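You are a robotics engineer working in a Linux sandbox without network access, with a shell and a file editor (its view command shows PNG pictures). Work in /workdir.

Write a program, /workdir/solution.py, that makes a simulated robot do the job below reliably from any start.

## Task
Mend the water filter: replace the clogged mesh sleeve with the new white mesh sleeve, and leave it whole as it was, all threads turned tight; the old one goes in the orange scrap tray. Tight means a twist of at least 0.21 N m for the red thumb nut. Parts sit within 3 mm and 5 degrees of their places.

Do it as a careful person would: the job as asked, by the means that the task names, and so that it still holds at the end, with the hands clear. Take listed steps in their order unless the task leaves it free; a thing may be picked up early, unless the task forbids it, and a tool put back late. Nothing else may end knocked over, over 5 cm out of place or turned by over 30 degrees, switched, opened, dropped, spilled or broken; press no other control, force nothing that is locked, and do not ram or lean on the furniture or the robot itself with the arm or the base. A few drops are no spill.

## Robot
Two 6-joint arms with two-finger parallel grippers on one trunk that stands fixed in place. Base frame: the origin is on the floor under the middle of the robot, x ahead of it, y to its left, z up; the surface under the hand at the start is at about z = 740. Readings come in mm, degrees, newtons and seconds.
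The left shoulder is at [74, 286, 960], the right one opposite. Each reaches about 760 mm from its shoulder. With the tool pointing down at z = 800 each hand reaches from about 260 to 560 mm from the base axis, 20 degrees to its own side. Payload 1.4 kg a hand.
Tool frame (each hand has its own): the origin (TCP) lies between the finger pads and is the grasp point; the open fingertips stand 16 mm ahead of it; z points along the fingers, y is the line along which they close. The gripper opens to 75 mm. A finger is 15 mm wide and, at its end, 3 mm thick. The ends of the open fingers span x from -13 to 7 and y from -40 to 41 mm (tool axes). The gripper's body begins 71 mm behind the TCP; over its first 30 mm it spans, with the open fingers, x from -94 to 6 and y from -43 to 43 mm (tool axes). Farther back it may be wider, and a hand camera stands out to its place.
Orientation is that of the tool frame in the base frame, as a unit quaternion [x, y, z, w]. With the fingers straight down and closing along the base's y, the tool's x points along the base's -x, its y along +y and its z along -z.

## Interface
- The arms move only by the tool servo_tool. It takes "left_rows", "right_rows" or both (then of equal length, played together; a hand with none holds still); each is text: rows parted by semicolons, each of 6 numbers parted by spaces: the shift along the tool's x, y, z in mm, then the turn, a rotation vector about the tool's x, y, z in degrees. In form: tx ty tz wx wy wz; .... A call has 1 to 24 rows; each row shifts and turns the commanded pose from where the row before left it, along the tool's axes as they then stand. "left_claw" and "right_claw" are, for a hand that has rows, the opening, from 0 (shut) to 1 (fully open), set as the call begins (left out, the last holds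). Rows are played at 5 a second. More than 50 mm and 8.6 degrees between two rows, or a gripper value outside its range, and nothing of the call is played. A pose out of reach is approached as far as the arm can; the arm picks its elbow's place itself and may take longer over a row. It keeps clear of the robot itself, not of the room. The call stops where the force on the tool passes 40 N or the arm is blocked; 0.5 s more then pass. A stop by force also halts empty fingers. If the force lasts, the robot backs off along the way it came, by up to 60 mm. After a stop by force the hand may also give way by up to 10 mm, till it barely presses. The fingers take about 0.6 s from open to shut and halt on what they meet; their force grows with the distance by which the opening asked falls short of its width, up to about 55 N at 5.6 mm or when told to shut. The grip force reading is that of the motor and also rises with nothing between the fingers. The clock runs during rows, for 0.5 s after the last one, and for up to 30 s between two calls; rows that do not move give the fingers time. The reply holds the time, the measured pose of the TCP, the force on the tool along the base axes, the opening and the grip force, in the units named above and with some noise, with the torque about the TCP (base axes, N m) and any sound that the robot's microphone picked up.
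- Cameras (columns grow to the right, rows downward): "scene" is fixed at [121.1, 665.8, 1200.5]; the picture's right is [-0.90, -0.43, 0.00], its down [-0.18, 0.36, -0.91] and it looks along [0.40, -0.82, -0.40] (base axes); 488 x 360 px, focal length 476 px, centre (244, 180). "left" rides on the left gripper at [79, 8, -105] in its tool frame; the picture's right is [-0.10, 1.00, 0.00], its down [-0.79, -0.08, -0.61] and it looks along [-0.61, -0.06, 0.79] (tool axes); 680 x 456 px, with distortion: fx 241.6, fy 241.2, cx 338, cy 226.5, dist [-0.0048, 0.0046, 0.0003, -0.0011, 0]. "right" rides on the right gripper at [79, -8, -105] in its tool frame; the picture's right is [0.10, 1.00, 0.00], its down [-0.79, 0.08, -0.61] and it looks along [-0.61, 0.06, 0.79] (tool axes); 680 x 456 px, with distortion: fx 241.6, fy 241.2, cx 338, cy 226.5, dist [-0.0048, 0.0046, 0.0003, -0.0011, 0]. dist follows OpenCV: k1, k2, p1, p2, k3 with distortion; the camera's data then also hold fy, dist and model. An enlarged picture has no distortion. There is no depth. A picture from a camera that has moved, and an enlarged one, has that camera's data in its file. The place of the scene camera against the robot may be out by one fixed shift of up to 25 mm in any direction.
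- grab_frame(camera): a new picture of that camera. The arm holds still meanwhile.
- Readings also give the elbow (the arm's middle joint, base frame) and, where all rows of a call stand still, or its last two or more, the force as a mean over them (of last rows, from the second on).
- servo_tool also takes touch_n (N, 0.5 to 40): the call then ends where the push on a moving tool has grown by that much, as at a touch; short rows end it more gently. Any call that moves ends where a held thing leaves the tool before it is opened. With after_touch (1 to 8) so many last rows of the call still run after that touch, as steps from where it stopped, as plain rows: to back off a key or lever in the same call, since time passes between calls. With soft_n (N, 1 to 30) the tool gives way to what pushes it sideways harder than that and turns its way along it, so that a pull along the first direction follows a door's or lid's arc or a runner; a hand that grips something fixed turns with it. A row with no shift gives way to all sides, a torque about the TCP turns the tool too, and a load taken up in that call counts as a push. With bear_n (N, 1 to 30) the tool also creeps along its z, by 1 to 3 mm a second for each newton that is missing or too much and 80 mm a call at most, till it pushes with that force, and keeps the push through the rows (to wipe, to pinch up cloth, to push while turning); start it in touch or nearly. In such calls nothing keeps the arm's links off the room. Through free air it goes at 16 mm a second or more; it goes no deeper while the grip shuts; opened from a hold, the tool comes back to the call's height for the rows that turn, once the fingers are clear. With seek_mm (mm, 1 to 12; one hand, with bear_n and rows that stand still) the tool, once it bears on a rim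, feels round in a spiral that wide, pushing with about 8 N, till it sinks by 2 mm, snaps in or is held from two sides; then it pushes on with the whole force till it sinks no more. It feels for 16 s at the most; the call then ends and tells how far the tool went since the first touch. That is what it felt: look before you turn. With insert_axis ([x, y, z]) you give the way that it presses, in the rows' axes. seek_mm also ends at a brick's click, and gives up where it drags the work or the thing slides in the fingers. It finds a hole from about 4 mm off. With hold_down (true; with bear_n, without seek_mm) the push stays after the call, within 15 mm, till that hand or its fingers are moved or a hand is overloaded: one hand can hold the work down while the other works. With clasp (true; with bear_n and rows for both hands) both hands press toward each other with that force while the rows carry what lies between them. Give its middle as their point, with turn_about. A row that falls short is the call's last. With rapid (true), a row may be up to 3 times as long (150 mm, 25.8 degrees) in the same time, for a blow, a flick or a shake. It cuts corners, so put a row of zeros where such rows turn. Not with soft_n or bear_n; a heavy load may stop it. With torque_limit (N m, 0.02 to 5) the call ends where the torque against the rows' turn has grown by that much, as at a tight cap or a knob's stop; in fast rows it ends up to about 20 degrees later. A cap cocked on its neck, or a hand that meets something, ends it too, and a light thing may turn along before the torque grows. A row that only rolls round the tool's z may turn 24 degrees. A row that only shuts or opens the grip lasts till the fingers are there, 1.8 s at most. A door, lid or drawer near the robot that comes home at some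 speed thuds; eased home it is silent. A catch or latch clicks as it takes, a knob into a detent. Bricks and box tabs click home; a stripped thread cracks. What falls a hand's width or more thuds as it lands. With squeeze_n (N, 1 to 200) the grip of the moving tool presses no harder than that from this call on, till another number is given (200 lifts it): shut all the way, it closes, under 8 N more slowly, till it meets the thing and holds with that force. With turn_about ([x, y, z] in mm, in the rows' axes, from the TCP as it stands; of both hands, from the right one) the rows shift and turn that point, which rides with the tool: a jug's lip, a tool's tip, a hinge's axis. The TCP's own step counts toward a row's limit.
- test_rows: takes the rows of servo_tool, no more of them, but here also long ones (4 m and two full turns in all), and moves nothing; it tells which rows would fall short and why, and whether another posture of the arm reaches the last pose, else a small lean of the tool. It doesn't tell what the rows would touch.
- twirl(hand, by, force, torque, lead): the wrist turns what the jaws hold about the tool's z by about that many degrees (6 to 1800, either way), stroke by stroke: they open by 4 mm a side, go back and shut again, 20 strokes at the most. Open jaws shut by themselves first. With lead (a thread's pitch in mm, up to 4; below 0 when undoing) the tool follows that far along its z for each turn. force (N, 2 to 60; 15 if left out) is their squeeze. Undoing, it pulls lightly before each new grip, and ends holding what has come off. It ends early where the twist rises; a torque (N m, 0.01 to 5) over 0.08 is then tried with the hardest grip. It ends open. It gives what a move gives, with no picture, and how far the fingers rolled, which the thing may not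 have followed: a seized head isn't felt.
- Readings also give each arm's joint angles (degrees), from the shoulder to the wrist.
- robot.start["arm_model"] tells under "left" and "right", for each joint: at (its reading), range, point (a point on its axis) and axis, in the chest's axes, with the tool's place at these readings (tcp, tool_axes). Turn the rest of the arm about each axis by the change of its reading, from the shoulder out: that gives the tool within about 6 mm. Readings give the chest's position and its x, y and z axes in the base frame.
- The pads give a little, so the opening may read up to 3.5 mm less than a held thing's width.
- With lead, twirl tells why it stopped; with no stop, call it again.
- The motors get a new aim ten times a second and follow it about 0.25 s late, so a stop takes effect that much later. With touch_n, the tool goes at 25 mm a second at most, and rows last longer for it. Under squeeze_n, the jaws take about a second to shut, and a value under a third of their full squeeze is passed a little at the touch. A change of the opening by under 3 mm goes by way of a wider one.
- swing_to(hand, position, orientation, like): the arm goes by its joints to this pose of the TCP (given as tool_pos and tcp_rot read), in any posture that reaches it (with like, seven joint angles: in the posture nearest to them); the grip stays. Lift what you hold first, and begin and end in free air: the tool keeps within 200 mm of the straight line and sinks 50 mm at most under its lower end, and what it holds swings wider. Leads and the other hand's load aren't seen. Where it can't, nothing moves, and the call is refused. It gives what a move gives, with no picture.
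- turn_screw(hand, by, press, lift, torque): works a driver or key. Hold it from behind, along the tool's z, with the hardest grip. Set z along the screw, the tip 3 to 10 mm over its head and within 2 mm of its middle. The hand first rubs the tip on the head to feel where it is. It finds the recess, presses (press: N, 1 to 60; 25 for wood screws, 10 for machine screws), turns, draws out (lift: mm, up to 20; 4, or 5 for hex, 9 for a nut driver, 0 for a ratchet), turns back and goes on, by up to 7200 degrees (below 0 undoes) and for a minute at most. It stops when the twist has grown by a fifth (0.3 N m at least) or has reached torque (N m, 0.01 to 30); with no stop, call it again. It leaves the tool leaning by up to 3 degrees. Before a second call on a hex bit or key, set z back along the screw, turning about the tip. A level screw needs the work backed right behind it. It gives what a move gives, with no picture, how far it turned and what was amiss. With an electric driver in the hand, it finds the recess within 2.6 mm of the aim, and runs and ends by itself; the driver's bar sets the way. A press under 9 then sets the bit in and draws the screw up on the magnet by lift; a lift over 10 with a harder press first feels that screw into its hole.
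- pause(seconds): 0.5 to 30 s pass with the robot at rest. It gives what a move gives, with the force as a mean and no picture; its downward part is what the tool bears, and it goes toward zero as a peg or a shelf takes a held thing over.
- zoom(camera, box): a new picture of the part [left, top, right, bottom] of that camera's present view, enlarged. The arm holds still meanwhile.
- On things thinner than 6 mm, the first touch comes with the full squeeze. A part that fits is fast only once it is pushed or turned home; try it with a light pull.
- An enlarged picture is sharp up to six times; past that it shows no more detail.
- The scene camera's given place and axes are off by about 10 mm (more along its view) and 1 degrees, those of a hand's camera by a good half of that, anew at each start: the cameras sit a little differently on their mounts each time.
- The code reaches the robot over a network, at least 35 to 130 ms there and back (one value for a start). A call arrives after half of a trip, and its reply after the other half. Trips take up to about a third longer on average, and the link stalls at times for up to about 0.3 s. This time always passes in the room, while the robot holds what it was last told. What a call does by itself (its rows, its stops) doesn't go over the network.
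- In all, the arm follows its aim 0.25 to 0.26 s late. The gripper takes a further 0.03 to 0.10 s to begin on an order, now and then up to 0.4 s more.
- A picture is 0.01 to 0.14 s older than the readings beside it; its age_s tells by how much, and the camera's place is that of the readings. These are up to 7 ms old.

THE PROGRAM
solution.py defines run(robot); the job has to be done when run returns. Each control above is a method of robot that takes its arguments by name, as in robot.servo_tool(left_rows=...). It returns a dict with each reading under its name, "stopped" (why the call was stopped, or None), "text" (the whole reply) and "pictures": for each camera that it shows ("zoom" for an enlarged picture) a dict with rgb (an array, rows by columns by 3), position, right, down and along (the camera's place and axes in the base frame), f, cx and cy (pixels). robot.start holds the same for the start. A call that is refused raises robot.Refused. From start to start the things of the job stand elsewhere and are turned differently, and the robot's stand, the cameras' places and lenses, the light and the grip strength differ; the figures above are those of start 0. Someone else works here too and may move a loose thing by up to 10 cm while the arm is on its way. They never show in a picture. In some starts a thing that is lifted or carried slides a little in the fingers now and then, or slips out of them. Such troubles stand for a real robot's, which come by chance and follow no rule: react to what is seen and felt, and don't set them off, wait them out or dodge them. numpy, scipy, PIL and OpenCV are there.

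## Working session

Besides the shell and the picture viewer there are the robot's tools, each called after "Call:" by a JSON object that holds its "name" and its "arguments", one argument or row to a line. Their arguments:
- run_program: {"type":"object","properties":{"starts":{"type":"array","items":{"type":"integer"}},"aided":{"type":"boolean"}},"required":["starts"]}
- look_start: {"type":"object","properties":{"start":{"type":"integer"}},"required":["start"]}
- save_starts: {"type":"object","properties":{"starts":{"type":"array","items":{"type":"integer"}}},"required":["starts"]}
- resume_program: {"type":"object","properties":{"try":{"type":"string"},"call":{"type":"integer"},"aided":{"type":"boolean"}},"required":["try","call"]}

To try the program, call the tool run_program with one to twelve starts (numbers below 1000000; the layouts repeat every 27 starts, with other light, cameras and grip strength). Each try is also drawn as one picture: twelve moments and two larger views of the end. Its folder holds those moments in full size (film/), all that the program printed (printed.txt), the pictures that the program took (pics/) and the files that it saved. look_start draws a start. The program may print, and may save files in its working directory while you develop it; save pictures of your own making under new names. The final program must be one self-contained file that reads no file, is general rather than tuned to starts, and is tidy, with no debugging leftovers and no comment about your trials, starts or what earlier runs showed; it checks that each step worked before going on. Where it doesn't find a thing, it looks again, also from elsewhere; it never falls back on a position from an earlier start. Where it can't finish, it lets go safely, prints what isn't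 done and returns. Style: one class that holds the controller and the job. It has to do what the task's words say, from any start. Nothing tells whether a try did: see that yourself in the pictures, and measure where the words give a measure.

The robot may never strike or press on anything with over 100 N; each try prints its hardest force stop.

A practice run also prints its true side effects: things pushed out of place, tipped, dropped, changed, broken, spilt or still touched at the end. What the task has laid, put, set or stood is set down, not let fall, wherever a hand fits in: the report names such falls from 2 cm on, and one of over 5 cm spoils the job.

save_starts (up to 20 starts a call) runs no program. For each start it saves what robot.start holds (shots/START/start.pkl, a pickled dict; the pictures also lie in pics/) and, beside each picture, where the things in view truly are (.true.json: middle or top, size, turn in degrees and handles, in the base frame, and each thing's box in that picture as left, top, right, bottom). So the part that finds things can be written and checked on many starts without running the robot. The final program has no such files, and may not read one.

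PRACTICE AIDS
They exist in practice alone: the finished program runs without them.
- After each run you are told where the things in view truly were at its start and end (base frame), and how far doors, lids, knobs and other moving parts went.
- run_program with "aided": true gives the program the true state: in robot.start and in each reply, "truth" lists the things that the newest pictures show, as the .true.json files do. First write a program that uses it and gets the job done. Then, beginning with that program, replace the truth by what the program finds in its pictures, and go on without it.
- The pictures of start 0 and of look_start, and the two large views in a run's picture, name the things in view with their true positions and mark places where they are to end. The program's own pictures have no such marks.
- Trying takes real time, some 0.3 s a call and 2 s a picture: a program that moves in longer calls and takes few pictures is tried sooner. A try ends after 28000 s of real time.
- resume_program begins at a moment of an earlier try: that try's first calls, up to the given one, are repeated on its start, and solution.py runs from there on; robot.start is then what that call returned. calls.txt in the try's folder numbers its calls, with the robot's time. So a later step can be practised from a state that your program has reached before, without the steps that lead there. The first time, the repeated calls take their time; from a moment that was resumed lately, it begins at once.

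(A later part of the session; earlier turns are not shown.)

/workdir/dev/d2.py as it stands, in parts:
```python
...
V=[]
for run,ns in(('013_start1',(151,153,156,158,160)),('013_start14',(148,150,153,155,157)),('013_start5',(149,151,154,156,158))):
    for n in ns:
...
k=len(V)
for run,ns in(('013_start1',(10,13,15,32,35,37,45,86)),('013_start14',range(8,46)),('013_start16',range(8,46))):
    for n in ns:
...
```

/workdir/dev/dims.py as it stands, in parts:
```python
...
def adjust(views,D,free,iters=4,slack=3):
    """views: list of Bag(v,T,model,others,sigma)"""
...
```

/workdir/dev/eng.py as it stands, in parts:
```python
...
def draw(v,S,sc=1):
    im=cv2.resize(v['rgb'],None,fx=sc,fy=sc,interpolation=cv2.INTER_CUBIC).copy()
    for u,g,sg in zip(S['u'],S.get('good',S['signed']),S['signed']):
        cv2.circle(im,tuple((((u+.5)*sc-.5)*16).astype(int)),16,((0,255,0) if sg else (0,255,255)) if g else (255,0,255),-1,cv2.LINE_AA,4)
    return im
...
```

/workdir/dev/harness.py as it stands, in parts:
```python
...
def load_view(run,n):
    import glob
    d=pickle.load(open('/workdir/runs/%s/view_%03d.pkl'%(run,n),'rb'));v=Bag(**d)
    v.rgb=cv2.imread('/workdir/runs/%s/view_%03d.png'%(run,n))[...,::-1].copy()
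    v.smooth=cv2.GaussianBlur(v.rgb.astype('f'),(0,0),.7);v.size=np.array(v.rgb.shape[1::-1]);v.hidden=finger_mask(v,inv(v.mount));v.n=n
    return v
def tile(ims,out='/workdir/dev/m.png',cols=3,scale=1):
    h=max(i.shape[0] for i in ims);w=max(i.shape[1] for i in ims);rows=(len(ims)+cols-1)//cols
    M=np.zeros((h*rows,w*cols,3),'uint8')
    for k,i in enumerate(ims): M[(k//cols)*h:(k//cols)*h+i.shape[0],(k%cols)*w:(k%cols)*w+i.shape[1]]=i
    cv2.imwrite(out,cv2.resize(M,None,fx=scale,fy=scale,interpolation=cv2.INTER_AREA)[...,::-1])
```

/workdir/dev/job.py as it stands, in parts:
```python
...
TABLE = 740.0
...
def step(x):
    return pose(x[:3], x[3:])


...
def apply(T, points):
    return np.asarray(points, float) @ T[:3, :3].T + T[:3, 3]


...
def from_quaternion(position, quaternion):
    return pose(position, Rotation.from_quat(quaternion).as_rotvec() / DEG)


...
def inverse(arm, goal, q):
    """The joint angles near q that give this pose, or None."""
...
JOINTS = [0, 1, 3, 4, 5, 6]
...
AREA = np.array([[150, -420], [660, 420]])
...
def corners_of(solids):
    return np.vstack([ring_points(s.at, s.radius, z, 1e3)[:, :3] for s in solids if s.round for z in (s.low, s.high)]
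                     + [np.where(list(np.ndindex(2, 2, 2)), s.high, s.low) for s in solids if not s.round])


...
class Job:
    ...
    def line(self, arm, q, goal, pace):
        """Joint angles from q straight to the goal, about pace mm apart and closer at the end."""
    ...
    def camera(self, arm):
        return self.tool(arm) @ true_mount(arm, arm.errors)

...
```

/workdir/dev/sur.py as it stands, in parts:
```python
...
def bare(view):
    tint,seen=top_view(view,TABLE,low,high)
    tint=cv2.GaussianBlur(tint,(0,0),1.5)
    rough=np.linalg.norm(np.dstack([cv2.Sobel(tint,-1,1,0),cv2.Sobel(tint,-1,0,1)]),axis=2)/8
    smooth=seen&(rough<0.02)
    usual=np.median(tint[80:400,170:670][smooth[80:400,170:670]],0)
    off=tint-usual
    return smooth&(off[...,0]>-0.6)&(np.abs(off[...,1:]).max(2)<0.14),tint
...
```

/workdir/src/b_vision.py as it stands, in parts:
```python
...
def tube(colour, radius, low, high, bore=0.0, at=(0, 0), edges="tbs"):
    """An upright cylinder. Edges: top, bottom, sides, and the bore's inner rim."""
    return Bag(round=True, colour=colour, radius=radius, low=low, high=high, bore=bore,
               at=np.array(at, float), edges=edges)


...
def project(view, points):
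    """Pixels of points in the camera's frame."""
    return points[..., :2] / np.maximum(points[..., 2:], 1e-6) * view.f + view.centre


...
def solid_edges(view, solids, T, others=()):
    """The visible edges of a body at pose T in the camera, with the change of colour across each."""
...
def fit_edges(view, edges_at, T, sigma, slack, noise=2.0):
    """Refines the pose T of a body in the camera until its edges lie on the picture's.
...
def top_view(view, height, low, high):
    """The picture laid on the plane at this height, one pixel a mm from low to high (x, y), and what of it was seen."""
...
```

```bash
cd /workdir/dev; cat > t2.py <<'E'
from job import *
import sys,pickle
np.set_printoptions(linewidth=220,suppress=True,formatter={'float':lambda x:'%6.2f'%x})
def trace(run,hand,start=None):
  s=int(run.split('start')[1])
  class R: start=pickle.load(open('/workdir/shots/%d/start.pkl'%s,'rb'))
  a=Job(R).arms[hand];aim=a.aim;o=a.q;q0=a.q
  for n,name,kw,r in pickle.load(open('/workdir/runs/%s/log.pkl'%run,'rb')):
    if name=='swing_to' and kw['hand']==hand: aim=from_quaternion(kw['position'],kw['orientation'])
    if name!='servo_tool' or hand+'_rows' not in kw: continue
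    o0=o
    for row in kw[hand+'_rows'].split(';'):
        aim=aim@step(np.array(row.split(),float));o=inverse(a,aim,o)
    T=from_quaternion(r[hand+'_tool_pos'],r[hand+'_tcp_rot']);q=inverse(a,T,np.array(r[hand+'_joint angles'])[JOINTS])
    yield n,r,kw,q,o-q,q-q0,T[:3,3]-aim[:3,3]
    q0=q
    if r['stopped']: aim=T;o=q
if __name__=='__main__':
  run=sys.argv[1];hand=sys.argv[2];a0,b0=int(sys.argv[3]),int(sys.argv[4])
  for n,r,kw,q,lag,dq,off in trace(run,hand):
    if a0<=n<=b0: print(n,'%2d'%(kw[hand+'_rows'].count(';')+1),'dq',np.round(dq[:4],1),'lag',lag,'off',off,r[hand+'_force'],r[hand+'_opening'])
E
python3 t2.py 013_start5 right 38 160 | cut -c1-200
```

```text
39  8 dq [ -0.80 -26.20  37.20  -5.60] lag [ -0.19  -0.73   0.52  -0.65  -0.39  -0.29] off [ -0.18  -0.20  -1.14] [2.0, 1.6, 1.1] 75.0
42  4 dq [  0.10   1.20   6.00  -6.70] lag [ -0.17   0.56   0.67  -0.67  -0.47  -0.19] off [  0.74   0.05   5.26] [-0.3, -0.2, 1.4] 75.0
43 21 dq [-15.60  23.70 -19.40   1.60] lag [ -0.17   0.86  -0.85   0.51   0.46   0.42] off [ -2.22   2.08   2.19] [-2.8, -1.6, -0.5] 36.7
45  8 dq [ -0.10   2.00   5.60  -7.90] lag [ -0.15   0.88   0.39  -0.58   0.44   0.54] off [  0.30   2.87   7.49] [-1.0, -0.3, 0.6] 36.7
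46  6 dq [  0.00   1.50   2.00  -3.50] lag [ -0.12   0.89   0.28  -0.47   0.43   0.52] off [  0.55   2.64   7.05] [-0.9, 0.3, 0.1] 36.7
47 14 dq [ -0.60   0.70  -1.20   1.50] lag [ -0.15   0.36  -0.22   0.28   1.26  -0.91] off [ -1.51   4.32   1.48] [-4.1, 0.4, -0.4] 28.8
48 14 dq [  0.60  -0.20   0.10  -0.50] lag [  0.20   0.35   0.03   0.06  -0.33   0.41] off [  1.74  -1.78   2.51] [-1.6, -0.6, -1.3] 37.9
49 14 dq [ -0.60   0.20  -0.30   0.80] lag [  0.09   0.32  -0.07   0.17   1.26  -0.92] off [ -0.60   2.80   1.79] [-1.1, 0.1, 0.4] 28.3
50 14 dq [  0.60  -0.50   0.80  -1.30] lag [  0.19   0.64  -0.57   0.76  -0.41   0.28] off [  1.94  -1.88   2.02] [-3.2, -2.2, -0.5] 37.3
51 14 dq [ -0.50   0.40  -0.80   1.20] lag [  0.00   0.41  -0.18   0.42   1.16  -0.63] off [ -0.00   3.50   1.91] [2.0, 1.2, -0.7] 28.9
52 14 dq [  0.70  -0.30   0.50  -1.10] lag [  0.01   0.54  -0.32   0.75  -0.45   0.37] off [  2.64  -0.38   2.34] [0.1, 0.0, -0.8] 37.9
53 14 dq [ -0.80   0.20  -0.30   1.10] lag [  0.09   0.52  -0.39   0.52   1.01  -0.70] off [ -0.20   2.21   1.82] [-1.1, 0.2, 0.0] 28.1
54 14 dq [  0.80   0.00  -0.10  -0.50] lag [ -0.02   0.30  -0.01   0.32  -0.49   0.36] off [  2.04  -0.48   1.95] [-4.1, -2.6, 0.0] 37.2
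55 14 dq [ -0.80  -0.00  -0.10   0.70] lag [  0.01   0.46  -0.28   0.49   1.02  -0.79] off [ -0.10   2.91   1.84] [0.0, 0.3, 0.5] 28.7
56 14 dq [  0.70  -0.10  -0.10  -0.40] lag [  0.06   0.31   0.14   0.19  -0.33   0.14] off [  2.64  -0.47   2.67] [-2.3, -2.3, 0.6] 37.8
57 14 dq [ -0.70   0.10  -0.30   1.00] lag [  0.09   0.33   0.06   0.10   1.01  -0.69] off [  0.20   2.41   2.35] [-2.6, -1.0, 0.2] 28.1
58 14 dq [  0.70  -0.20   0.40  -1.10] lag [  0.14   0.30   0.00   0.50  -0.31   0.40] off [  3.04  -0.77   1.98] [-2.2, -1.6, 0.4] 37.2
59 14 dq [ -0.60   0.20  -0.30   0.90] lag [  0.02   0.28  -0.07   0.42   0.95  -1.14] off [  0.29   2.62   1.47] [-0.1, 0.5, 0.2] 29.0
60 14 dq [  0.60  -0.30   0.40  -1.00] lag [  0.12   0.36  -0.17   0.73  -0.26   0.48] off [  2.93  -0.47   1.70] [-1.8, -1.0, 0.2] 37.7
61 14 dq [ -0.60   0.50  -0.90   1.60] lag [  0.04   0.04   0.29   0.02   1.02  -0.97] off [  0.29   2.72   1.38] [-3.1, -1.3, 0.7] 28.2
62  2 dq [ -0.00  -0.20  -0.00   0.30] lag [  0.05  -2.57  -0.87   1.85   0.99  -0.55] off [ -3.49   1.33 -21.04] [0.2, 0.0, -8.9] 28.2
63  2 dq [ -0.30   0.20   0.00  -0.50] lag [ -0.09  -0.00   1.58  -1.18   1.05  -0.55] off [  2.55   4.75   6.27] [1.2, 0.4, 5.5] 28.2
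64 14 dq [  1.00  -0.30   0.40  -0.90] lag [  0.13   0.06   0.24   0.39  -0.35   0.37] off [  3.43  -0.66   1.31] [-1.7, -0.9, 0.0] 37.2
65 14 dq [ -0.60  -0.10   0.00   0.60] lag [ -0.03   0.25  -0.19   0.64   0.70  -0.95] off [  0.69   2.42   0.80] [-1.2, -0.4, 0.2] 28.8
66  2 dq [ -0.00  -0.10  -0.20   0.40] lag [ -0.03  -2.44  -1.17   2.30   0.76  -0.77] off [ -3.07   1.24 -21.42] [-1.0, 0.1, -9.5] 28.8
67  2 dq [ -0.20   0.20   0.10  -0.50] lag [ -0.22   0.21   1.21  -0.73   0.66  -0.69] off [  2.73   4.55   6.20] [-0.4, -0.3, 3.4] 28.7
68 14 dq [  1.00  -0.20   0.40  -0.80] lag [  0.00   0.15  -0.16   0.77  -0.29   0.26] off [  2.63   0.14   0.33] [-2.8, -1.1, 0.2] 37.6
69 14 dq [ -0.70   0.30  -0.80   1.40] lag [ -0.05   0.00   0.19   0.21   0.43  -0.44] off [  1.09   2.02   0.71] [-3.3, -1.5, -0.4] 28.0
70  2 dq [  0.10  -0.40  -1.50   2.10] lag [ -0.15  -2.39   0.54   0.21   0.25  -0.37] off [ -1.55   1.25 -14.01] [-0.3, 0.1, -2.0] 28.0
71  6 dq [ -0.10  -1.90  -2.70   4.10] lag [ -0.11  -2.02   0.46   0.40   0.26  -0.36] off [  0.17   1.64 -11.78] [-0.2, 0.0, -1.3] 28.0
73 21 dq [  7.50 -22.50  47.30 -45.70] lag [  0.27  -1.65   0.83  -0.33   0.57   0.49] off [  0.37   0.10  -4.76] [2.5, 1.3, -0.5] 28.0
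74  3 dq [  0.30   5.60   2.20  -7.20] lag [  0.24  -0.16   1.05  -0.71   0.45   0.23] off [  3.96   2.06   2.44] [0.5, -0.9, 0.4] 28.0
76  4 dq [ -0.00   2.90   1.40  -4.80] lag [  0.32   0.10   0.96  -0.61   0.54   0.27] off [  4.72   2.28   3.16] [0.2, 0.3, 2.5] 28.0
77  7 dq [  0.10   1.00   0.40  -1.40] lag [  0.26   2.16   1.18  -2.88   0.53   0.22] off [  4.25   2.35  12.42] [-2.2, -2.7, 15.6] 28.0
78  2 dq [  0.10  -0.20  -0.90   0.70] lag [  0.19  -0.38   0.05  -0.22   0.24   0.19] off [ -1.43  -1.27  -1.78] [0.4, -0.9, 0.5] 28.0
79  2 dq [ -0.10  -0.00   0.00  -0.00] lag [  0.29  -0.38   0.04  -0.20   0.37   0.16] off [ -1.33  -1.37  -1.78] [-0.9, -0.4, -0.7] 45.4
80  6 dq [ -0.10  -7.40  -2.50   9.90] lag [  0.15  -1.46  -0.24   1.15   0.33  -0.01] off [ -0.76  -0.19  -7.40] [0.0, -0.3, -1.2] 45.4
81 24 dq [  9.00  37.20 -80.20  63.10] lag [  0.42  -0.34   1.23   0.13   0.63   0.64] off [  4.72   1.86   2.55] [-4.8, -4.3, -1.0] 37.1
82  2 dq [  0.10  -0.00  -0.10   0.00] lag [  0.36  -0.26   1.15   0.24   0.62   0.33] off [  4.81   2.44   2.82] [-1.8, -0.8, -0.5] 37.1
84  8 dq [ -0.10   0.30   7.50  -7.80] lag [  0.12   0.20   1.71  -0.99   0.58  -0.18] off [  3.32   3.40   8.91] [-0.9, -0.3, 1.1] 37.1
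85  7 dq [ -0.10  -0.20   0.90  -0.30] lag [  0.01  -0.23   1.95  -1.18   0.43  -0.07] off [  2.64   3.45   6.56] [-0.1, 0.8, 0.7] 37.1
86  6 dq [ -0.00   1.30   1.40  -2.80] lag [ -0.12   0.05   1.83  -1.21   0.34  -0.27] off [  2.50   4.33   8.20] [-0.6, 0.6, 1.0] 37.1
87 14 dq [ -0.70   0.80  -1.10   1.70] lag [  0.02  -0.36   0.86  -0.22   1.03  -0.48] off [  0.17   3.51   0.74] [-5.7, -3.6, -0.6] 28.2
88 14 dq [  0.70  -0.40   0.30  -1.40] lag [  0.16  -0.31   1.27  -0.00  -0.46   0.58] off [  5.74   1.24   2.97] [-0.1, -0.5, 0.4] 37.4
89 14 dq [ -0.60   0.20  -0.40   1.60] lag [  0.08  -0.12   0.83  -0.26   1.43  -0.56] off [ -0.16   4.21   2.46] [-2.2, -0.8, 0.1] 28.6
90 14 dq [  0.50  -0.20   0.30  -1.60] lag [  0.21  -0.29   1.20   0.13  -0.32   0.49] off [  6.04   1.34   2.79] [0.1, 0.1, -0.1] 37.6
91 14 dq [ -0.40  -0.00  -0.10   1.50] lag [ -0.07   0.10   0.46  -0.01   1.51  -0.60] off [ -1.26   5.21   2.67] [1.1, 0.2, 0.4] 27.9
92 14 dq [  0.50  -0.30   0.50  -1.40] lag [  0.14  -0.03   0.64   0.18  -0.47   0.21] off [  4.54   0.34   2.50] [-3.4, -3.2, -0.4] 37.0
93 14 dq [ -0.60   0.60  -1.20   1.90] lag [  0.11  -0.26   1.02  -0.40   1.51  -0.50] off [ -0.06   4.22   2.19] [-2.3, 0.1, 0.2] 28.7
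94 14 dq [  0.60  -0.50   1.00  -2.10] lag [  0.20  -0.18   0.71   0.48  -0.30   0.22] off [  5.54   1.04   1.52] [-4.1, -2.2, 0.0] 38.1
95 14 dq [ -0.50   0.00  -0.10   1.30] lag [  0.09   0.13  -0.01   0.52   1.57  -0.67] off [ -0.66   4.22   0.81] [-2.6, -1.1, 0.7] 28.1
96 14 dq [  0.50   0.10  -0.10  -1.10] lag [  0.27  -0.33   0.75   0.39  -0.37   0.42] off [  5.44   0.15   0.54] [-4.1, -3.6, -0.1] 37.4
97 14 dq [ -0.60   0.30  -0.90   1.70] lag [  0.16  -0.32   0.86   0.02   1.83  -0.61] off [  0.24   5.12   1.03] [0.4, 0.3, 1.1] 29.0
98 14 dq [  0.50  -0.50   1.00  -1.90] lag [  0.30  -0.23   0.58   0.73  -0.33   0.74] off [  5.94   0.45   0.55] [-0.9, -0.8, 1.5] 37.0
99 14 dq [ -0.50   0.40  -0.80   1.70] lag [  0.14  -0.25   0.53   0.41   1.32  -0.75] off [  1.14   4.03   0.14] [-0.4, 0.8, 1.3] 28.7
100 14 dq [  0.60  -0.20   0.40  -1.30] lag [  0.22  -0.47   0.83   0.53  -0.33   0.23] off [  5.84   0.95  -0.23] [-1.8, -2.1, 0.4] 37.5
101 14 dq [ -0.70   0.40  -0.80   1.80] lag [  0.25  -0.52   0.82   0.05   1.52  -0.62] off [  0.84   3.43  -0.74] [-4.6, -2.6, 0.0] 28.6
102  2 dq [  0.10  -0.10  -0.10   0.20] lag [  0.13  -2.82  -0.68   1.93   1.51  -0.36] off [ -2.79   2.03 -25.41] [-2.7, -1.0, -7.4] 28.6
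103  2 dq [ -0.10   0.10   0.20  -0.50] lag [ -0.10  -0.46   1.97  -1.05   1.54  -0.40] off [  0.23   6.73   4.71] [1.8, 2.0, 4.9] 28.6
104 14 dq [  0.60  -0.40   0.80  -1.60] lag [  0.35  -0.42   0.60   0.75  -0.45   0.20] off [  6.64  -0.24  -0.81] [-5.4, -3.7, -0.4] 37.6
105 14 dq [ -0.30   0.50  -0.90   1.90] lag [ -0.02  -0.53   0.70   0.20   1.53  -0.53] off [ -0.47   5.33  -1.32] [-5.5, -2.5, 0.2] 28.6
106  2 dq [ -0.10  -0.10  -0.20   0.40] lag [  0.12  -2.85  -0.68   1.87   1.44  -0.26] off [ -2.97   1.85 -25.69] [-3.2, -1.8, -8.9] 28.6
107  2 dq [ -0.10   0.20   0.00  -0.50] lag [ -0.23  -0.61   2.19  -1.13   1.39  -0.36] off [  0.20   7.47   4.43] [3.0, 3.2, 6.3] 28.6
108 14 dq [  0.70  -0.50   0.80  -1.90] lag [  0.22  -0.54   0.76   0.93  -0.38   0.26] off [  6.84   1.56  -1.10] [-0.2, 0.0, 0.3] 37.5
109 14 dq [ -0.60   0.40  -0.70   2.10] lag [  0.16  -0.57   0.67   0.16   1.16   0.02] off [  0.93   3.34  -1.81] [-2.7, -1.9, 0.1] 28.7
110  2 dq [  0.10  -0.30  -1.00   1.30] lag [  0.07  -2.72   0.11   0.98   1.02  -0.19] off [ -2.05   1.46 -21.17] [-0.3, 0.1, -1.4] 28.7
111  6 dq [ -0.10  -0.70  -4.60   4.90] lag [  0.14  -2.71   0.87   0.61   1.04  -0.15] off [  0.56   2.81 -17.79] [-0.3, 0.5, -1.6] 28.7
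113 23 dq [ 11.90 -24.60  52.70 -50.40] lag [  0.60  -2.16   0.53   0.56   0.67   0.59] off [  2.36  -1.17 -11.25] [2.0, 2.1, 0.0] 28.7
114  4 dq [  0.40   5.70   3.10  -8.80] lag [  0.49  -0.42   0.72   0.53   0.59   0.45] off [  5.38   3.24   0.30] [-0.3, 0.1, 0.8] 28.7
116  4 dq [  0.00   2.30   0.40  -2.60] lag [  0.52  -0.50   1.49  -0.72   0.57   0.32] off [  5.51   3.15   1.93] [-0.2, -0.5, 4.8] 28.7
117  6 dq [  0.00   0.00   0.10  -0.20] lag [  0.48   1.26   1.79  -2.72   0.68   0.37] off [  5.15   3.55  13.17] [-1.7, -2.9, 11.4] 28.7
118  2 dq [ -0.30   0.70  -1.50   1.90] lag [  0.06   0.44   0.62  -1.28  -0.31   0.50] off [  1.64  -0.68   4.58] [-3.4, -1.8, 5.1] 28.7
119  2 dq [  0.10  -0.10  -0.10   0.20] lag [ -0.08   0.49   0.76  -1.49   0.19   0.56] off [  0.14   1.12   5.38] [-2.1, 0.1, 2.5] 45.5
120  6 dq [ -0.20  -5.20  -1.20   5.30] lag [  0.10  -2.29  -0.32   1.78   0.27   0.21] off [ -0.54  -0.72 -15.26] [-0.5, -0.1, -2.0] 45.4
121  4 dq [ -0.10  -6.30  -5.70  12.00] lag [  0.16  -2.27  -0.47   1.85   0.20   0.17] off [  1.31   0.52 -15.90] [0.1, -0.9, -0.9] 45.4
122  7 dq [-19.10  13.30 -30.50  22.70] lag [ -0.18  -0.26  -0.30   1.53   0.04  -0.38] off [  3.36   3.85  -3.24] [-4.7, -2.4, -1.9] 74.5
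124  7 dq [  0.40   1.30   4.40  -5.50] lag [  0.24  -0.39   1.04   0.07   0.32   0.25] off [  4.90   1.56   1.60] [0.6, -1.1, 1.0] 74.5
125  7 dq [  0.20  -0.30   0.40   0.50] lag [  0.33  -1.05   0.90   0.25   0.26   0.39] off [  4.53   0.24  -3.69] [0.9, -0.5, 1.3] 74.5
126  7 dq [ -0.30  -0.80  -0.80   1.20] lag [  0.07  -0.39   0.85   0.15   0.29   0.05] off [  3.68   2.35   0.83] [-0.2, -0.7, 1.0] 74.5
127  6 dq [ -0.20   0.10   0.60  -0.70] lag [ -0.22  -0.45   0.77   0.26   0.12  -0.67] off [  2.60   4.29   0.07] [-0.4, -0.2, 0.5] 74.5
128 10 dq [  0.20   3.50   4.40  -8.00] lag [  0.10  -0.44   1.35  -0.22   0.29   0.03] off [  5.00   2.90   2.42] [0.5, 1.6, 1.1] 74.5
129  4 dq [ -0.00   0.00   0.30  -0.30] lag [  0.14  -0.48   1.09   0.08   0.30   0.07] off [  4.90   2.50   1.02] [0.1, -1.1, 2.0] 57.4
130  7 dq [ -0.10  -0.70  -2.40   3.60] lag [  0.15  -2.89   0.11   1.31   0.29   0.16] off [  0.89   0.04 -20.48] [0.3, 1.0, -2.3] 57.4
132  7 dq [ -0.00  -1.10  -2.40   3.60] lag [  0.12  -2.80   0.01   1.20   0.31   0.08] off [  0.76   0.37 -20.23] [-0.5, 1.0, -2.8] 57.4
134  7 dq [ -0.10  -0.90  -2.70   3.50] lag [  0.13  -2.72  -0.18   1.31   0.31   0.07] off [  1.25   0.58 -20.46] [-0.3, 0.0, -2.0] 57.4
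136  7 dq [  0.00  -0.50  -3.10   3.60] lag [  0.04  -2.70  -0.35   1.47   0.30   0.11] off [  1.67   1.47 -21.07] [0.6, 0.2, -2.0] 57.4
139 14 dq [-15.40 -29.90  67.10 -32.60] lag [ -0.35  -2.59   0.42   1.05  -0.17  -0.60] off [  0.07   1.31  -8.87] [2.0, 1.2, -0.8] 57.4
140  2 dq [ -0.20   3.50   1.10  -3.80] lag [ -0.30  -1.52   0.74   0.82   0.06  -0.23] off [  3.90   2.57  -3.86] [-1.0, 0.1, 0.2] 57.4
142  4 dq [  0.80   3.30   0.90  -4.10] lag [  0.09  -1.11   0.70   0.77   0.54  -0.07] off [  4.51   2.47  -2.70] [-0.8, -1.4, 3.1] 57.4
143  5 dq [ -0.00   0.10  -0.00   0.00] lag [  0.12   0.78   1.32  -1.86   0.50  -0.03] off [  4.49   2.18   6.50] [-1.9, -0.3, 17.1] 57.4
144  2 dq [  0.30   1.00  -1.60   1.30] lag [  0.03   0.33   0.75  -0.84   0.23  -0.18] off [  2.88   1.41   3.31] [-4.4, -0.9, 10.1] 57.4
145  2 dq [ -0.10  -0.20   0.00   0.00] lag [  0.16   0.52   0.71  -0.86   0.17  -0.05] off [  3.38   0.71   4.01] [0.7, -0.5, 0.6] 74.6
146  6 dq [  0.00  -7.30  -2.30   8.50] lag [ -0.08  -2.54  -0.47   2.62   0.10  -0.52] off [  0.89   1.13 -11.96] [0.1, 1.1, -1.6] 74.6
147 12 dq [ -0.30 -12.10 -15.20  27.70] lag [ -0.16  -2.08  -1.17   2.43   0.14  -0.61] off [  2.28   2.00 -13.46] [1.1, -1.0, -2.3] 74.6
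148 18 dq [ 15.20  36.80 -43.90   2.80] lag [  0.37  -0.58   0.06   0.99   0.70   0.24] off [  3.77   1.25  -3.70] [0.4, -0.3, -1.0] 74.6
150 14 dq [ -0.80   1.90  -2.10  -4.80] lag [ -0.15  -0.29  -0.07   0.56  -0.34  -0.44] off [  1.17   1.18  -2.27] [-1.0, 0.7, 0.2] 74.6
152 24 dq [ -3.70  -0.50   1.20   9.20] lag [ -0.13  -2.22   0.52   1.26   0.95   0.29] off [  3.40   5.73 -13.36] [-0.1, 0.3, -0.1] 74.6
153  1 dq [ -0.00   0.10  -0.20   0.10] lag [ -0.11  -2.27   0.67   1.15   0.96   0.20] off [  3.70   5.73 -13.06] [1.9, 1.6, -0.9] 74.6
155 12 dq [ 12.20 -20.90  35.40 -31.80] lag [  0.32  -2.09   0.47   0.63   0.39  -0.63] off [  2.69   1.33 -10.09] [1.5, 1.2, 0.2] 74.6
157 10 dq [-10.00  28.10 -44.00  21.90] lag [ -0.25  -0.41   0.22   0.99  -0.39  -0.42] off [  3.67   3.29  -1.82] [-2.9, -1.6, -1.1] 74.6
```

```bash
cd /workdir; grep -n -B1 swing_to runs/013_start1/calls.txt; cd dev; cat > t3.py <<'E'
from harness import *
ims=[]
for run,ns in(('013_start1',(17,20,39,41)),('013_start5',(15,18,38,40)),('013_start16',(17,20,39,41))):
    import glob
    vs=[load_view(run,int(f[-7:-4])) for f in sorted(glob.glob('/workdir/runs/%s/view_0[0-4]*.pkl'%run))]
    vs=[v for v in vs if v.f<260 and v.filter is not None and v.n>12 and v.camera[2,3]>1035]
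    print([v.n for v in vs])
    for v in (vs[0],vs[-2]):
        t,seen=top_view(v,TABLE,*AREA)
        g=np.clip(np.exp(np.dstack([t[...,0]+t[...,1]/2+t[...,2]/3,t[...,0]-t[...,1]/2+t[...,2]/3,t[...,0]-2*t[...,2]/3]))-25,0,255).astype('uint8')*seen[...,None]
        g=np.ascontiguousarray(g.astype('uint8'))
        b=cv2.imread('/workdir/runs/%s/bare.png'%run,0);c,_=cv2.findContours(b,cv2.RETR_LIST,cv2.CHAIN_APPROX_SIMPLE);cv2.drawContours(g,c,-1,(0,255,0),1)
        for x in(300,400,500,600): cv2.line(g,(0,x-150),(30,x-150),(255,255,0));cv2.putText(g,str(x),(32,x-145),0,.5,(255,255,0))
        ims.append(g)
        if v is vs[0]:
            m=(t[...,1]>.35)&(t[...,2]>.5)&seen;print(np.percentile(t[m],[10,50,90],axis=0))
tile(ims,cols=2,scale=.85)
E
python3 t3.py
```

```text
41-41 62.6 s zoom
42:42 63.5 s swing_to
[17, 20, 27, 39, 41]
[[4.42 0.45 0.67]
 [4.74 0.5  0.82]
 [4.85 0.58 0.97]]
[14, 18, 27, 37, 40]
[[4.3  0.45 0.65]
 [4.63 0.51 0.79]
 [4.78 0.54 0.87]]
[17, 21, 28, 38, 41]
[[4.5  0.47 0.61]
 [4.88 0.51 0.82]
 [4.99 0.62 1.04]]
```

View /workdir/dev/m.png

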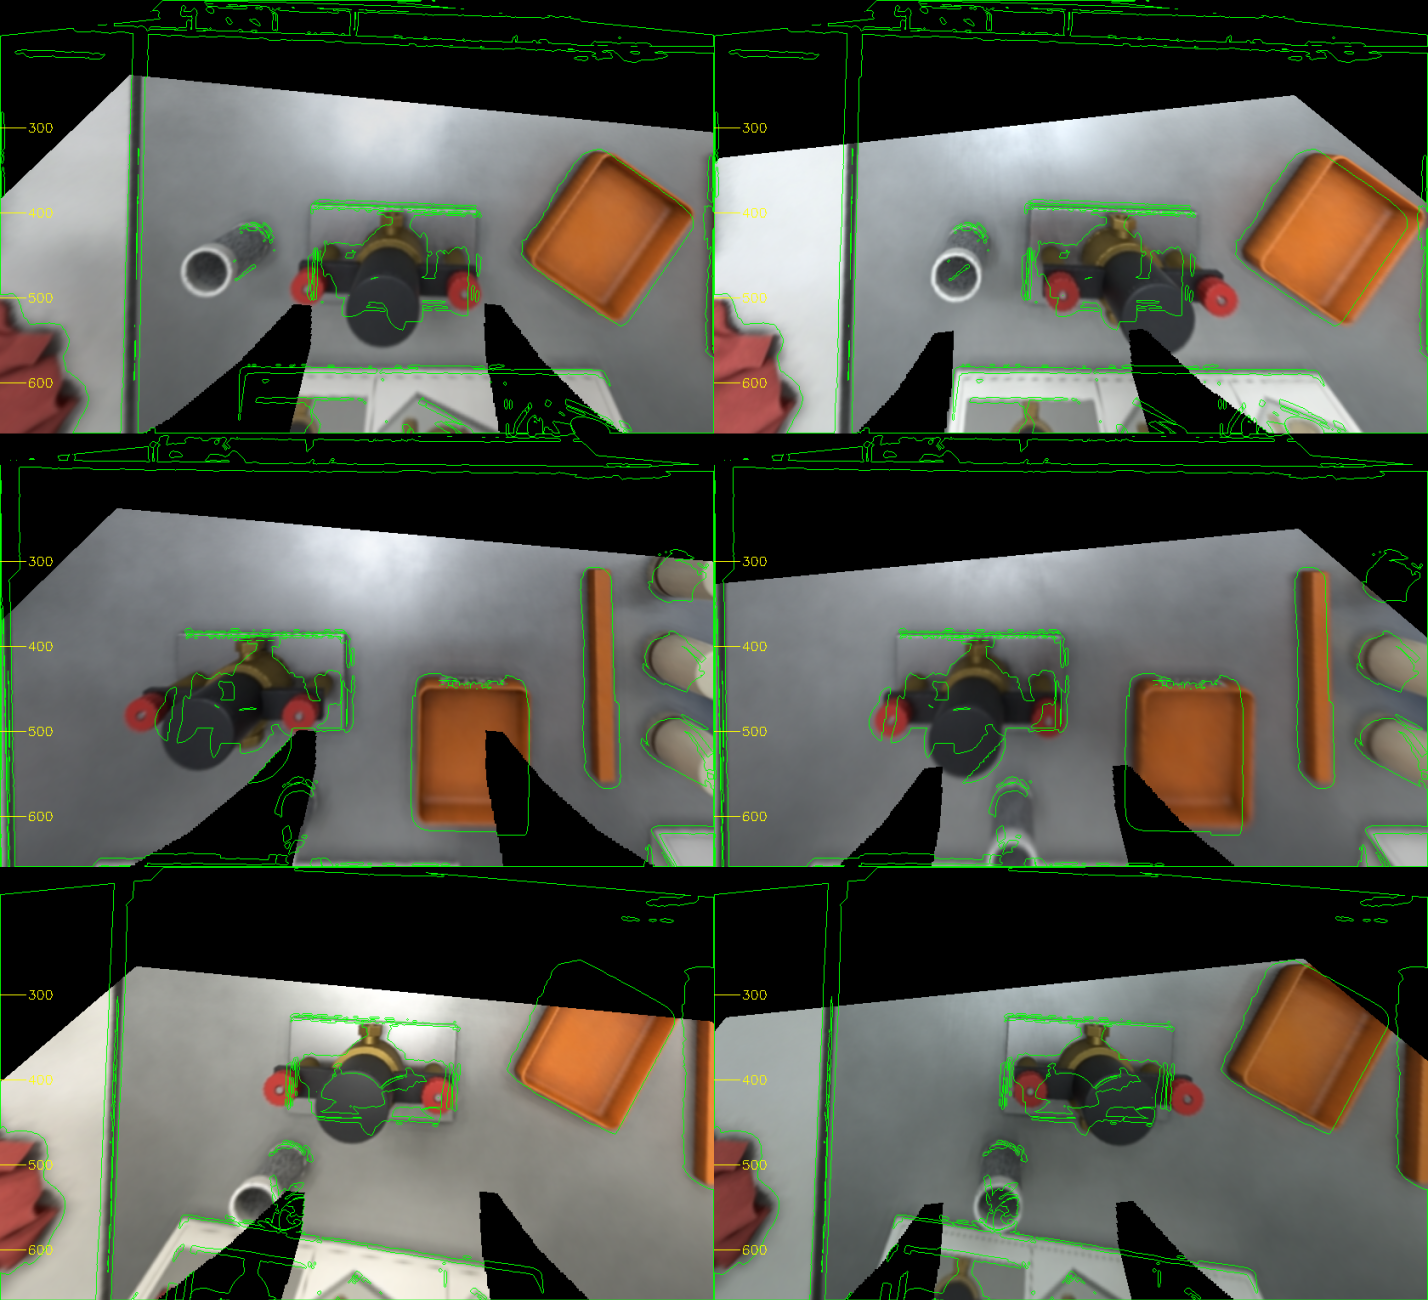

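```bash
cd /workdir/dev; cat > d3.py <<'E'
from dims import *
import glob
def model(D):
    g=Bag(**D);return [tube("white",g.r,g.z2,72,bore=g.b,edges="tsi"),tube("mesh",g.rm,g.z1,g.z2,bore=g.b+1,edges=""),tube("white",g.r0,g.z0,g.z1,bore=g.b,edges="bs")]
D=dict(r=22.9,r0=22.9,b=19,rm=22,z0=0,z1=10,z2=62)
V=[]
for run in('013_start1','013_start5','013_start14','013_start16','012_start1','012_start16'):
    st=pickle.load(open('/workdir/runs/%s/mark_cal.pkl'%run,'rb'))[1];S=st['things']['new sleeve'].T
    for f in sorted(glob.glob('/workdir/runs/%s/view_0[0-4]*.pkl'%run)):
        v=load_view(run,int(f[-7:-4]))
        if v.filter is None or v.n<13: continue
        p=project(v,apply(inv(v.camera)@S,corners_of(model(D))))
        if (p>0).all() and (p<v.size).all() and np.ptp(p[:,0])>110:
            sol=model(D);ft=fit_edges(v,lambda T:solid_edges(v,sol,T),inv(v.camera)@S,[8,8,8,1,1,.01],8)
            print(run,v.n,ft.share)
            if ft.share>.4: V.append(Bag(v=v,T=ft.T,model=model,sigma=[8,8,8,.3,.3,.01]))
D=adjust(V,D,['b','z0','r0'],5)
def crop(w):
    im=draw(w.v,w.fit);p=w.fit.edges.pixels;c=(p.min(0)+p.max(0))/2;h=np.ptp(p,axis=0).max()/2+15
    return cv2.resize(cv2.getRectSubPix(im,(int(2*h),int(2*h)),tuple(map(float,c))),(450,450),interpolation=cv2.INTER_CUBIC)
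tile([crop(w) for w in V[:9]],cols=3)
E
OMP_NUM_THREADS=1 python3 d3.py | tail -30
```

```text
013_start1 15 0.7840909090909091
013_start1 18 0.7419354838709677
013_start5 30 0.8191489361702128
013_start5 38 0.8805970149253731
013_start14 21 0.5833333333333334
013_start14 41 0.8366013071895425
013_start16 18 0.7272727272727273
013_start16 39 0.8506493506493507
012_start1 30 0.7613636363636364
012_start1 33 0.726027397260274
012_start16 18 0.7052631578947368
012_start16 42 0.8311688311688312
[0.78 0.75 0.82 0.87 0.6  0.86 0.72 0.85 0.76 0.72 0.66 0.83] {'r': 22.9, 'r0': 22.9, 'b': 18.92, 'rm': 22, 'z0': 0.88, 'z1': 10, 'z2': 62}
[0.77 0.75 0.81 0.84 0.6  0.85 0.73 0.87 0.76 0.74 0.67 0.84] {'r': 22.9, 'r0': 22.91, 'b': 18.88, 'rm': 22, 'z0': 1.32, 'z1': 10, 'z2': 62}
[0.77 0.77 0.83 0.85 0.62 0.82 0.79 0.86 0.76 0.73 0.67 0.84] {'r': 22.9, 'r0': 22.93, 'b': 18.87, 'rm': 22, 'z0': 1.62, 'z1': 10, 'z2': 62}
[0.77 0.85 0.82 0.84 0.67 0.87 0.8  0.86 0.76 0.78 0.67 0.84] {'r': 22.9, 'r0': 22.94, 'b': 18.87, 'rm': 22, 'z0': 1.8, 'z1': 10, 'z2': 62}
[0.77 0.9  0.82 0.85 0.71 0.87 0.8  0.88 0.76 0.84 0.71 0.83] {'r': 22.9, 'r0': 22.94, 'b': 18.87, 'rm': 22, 'z0': 1.91, 'z1': 10, 'z2': 62}
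{'b': 0.04, 'z0': 0.25, 'r0': 0.07}
```

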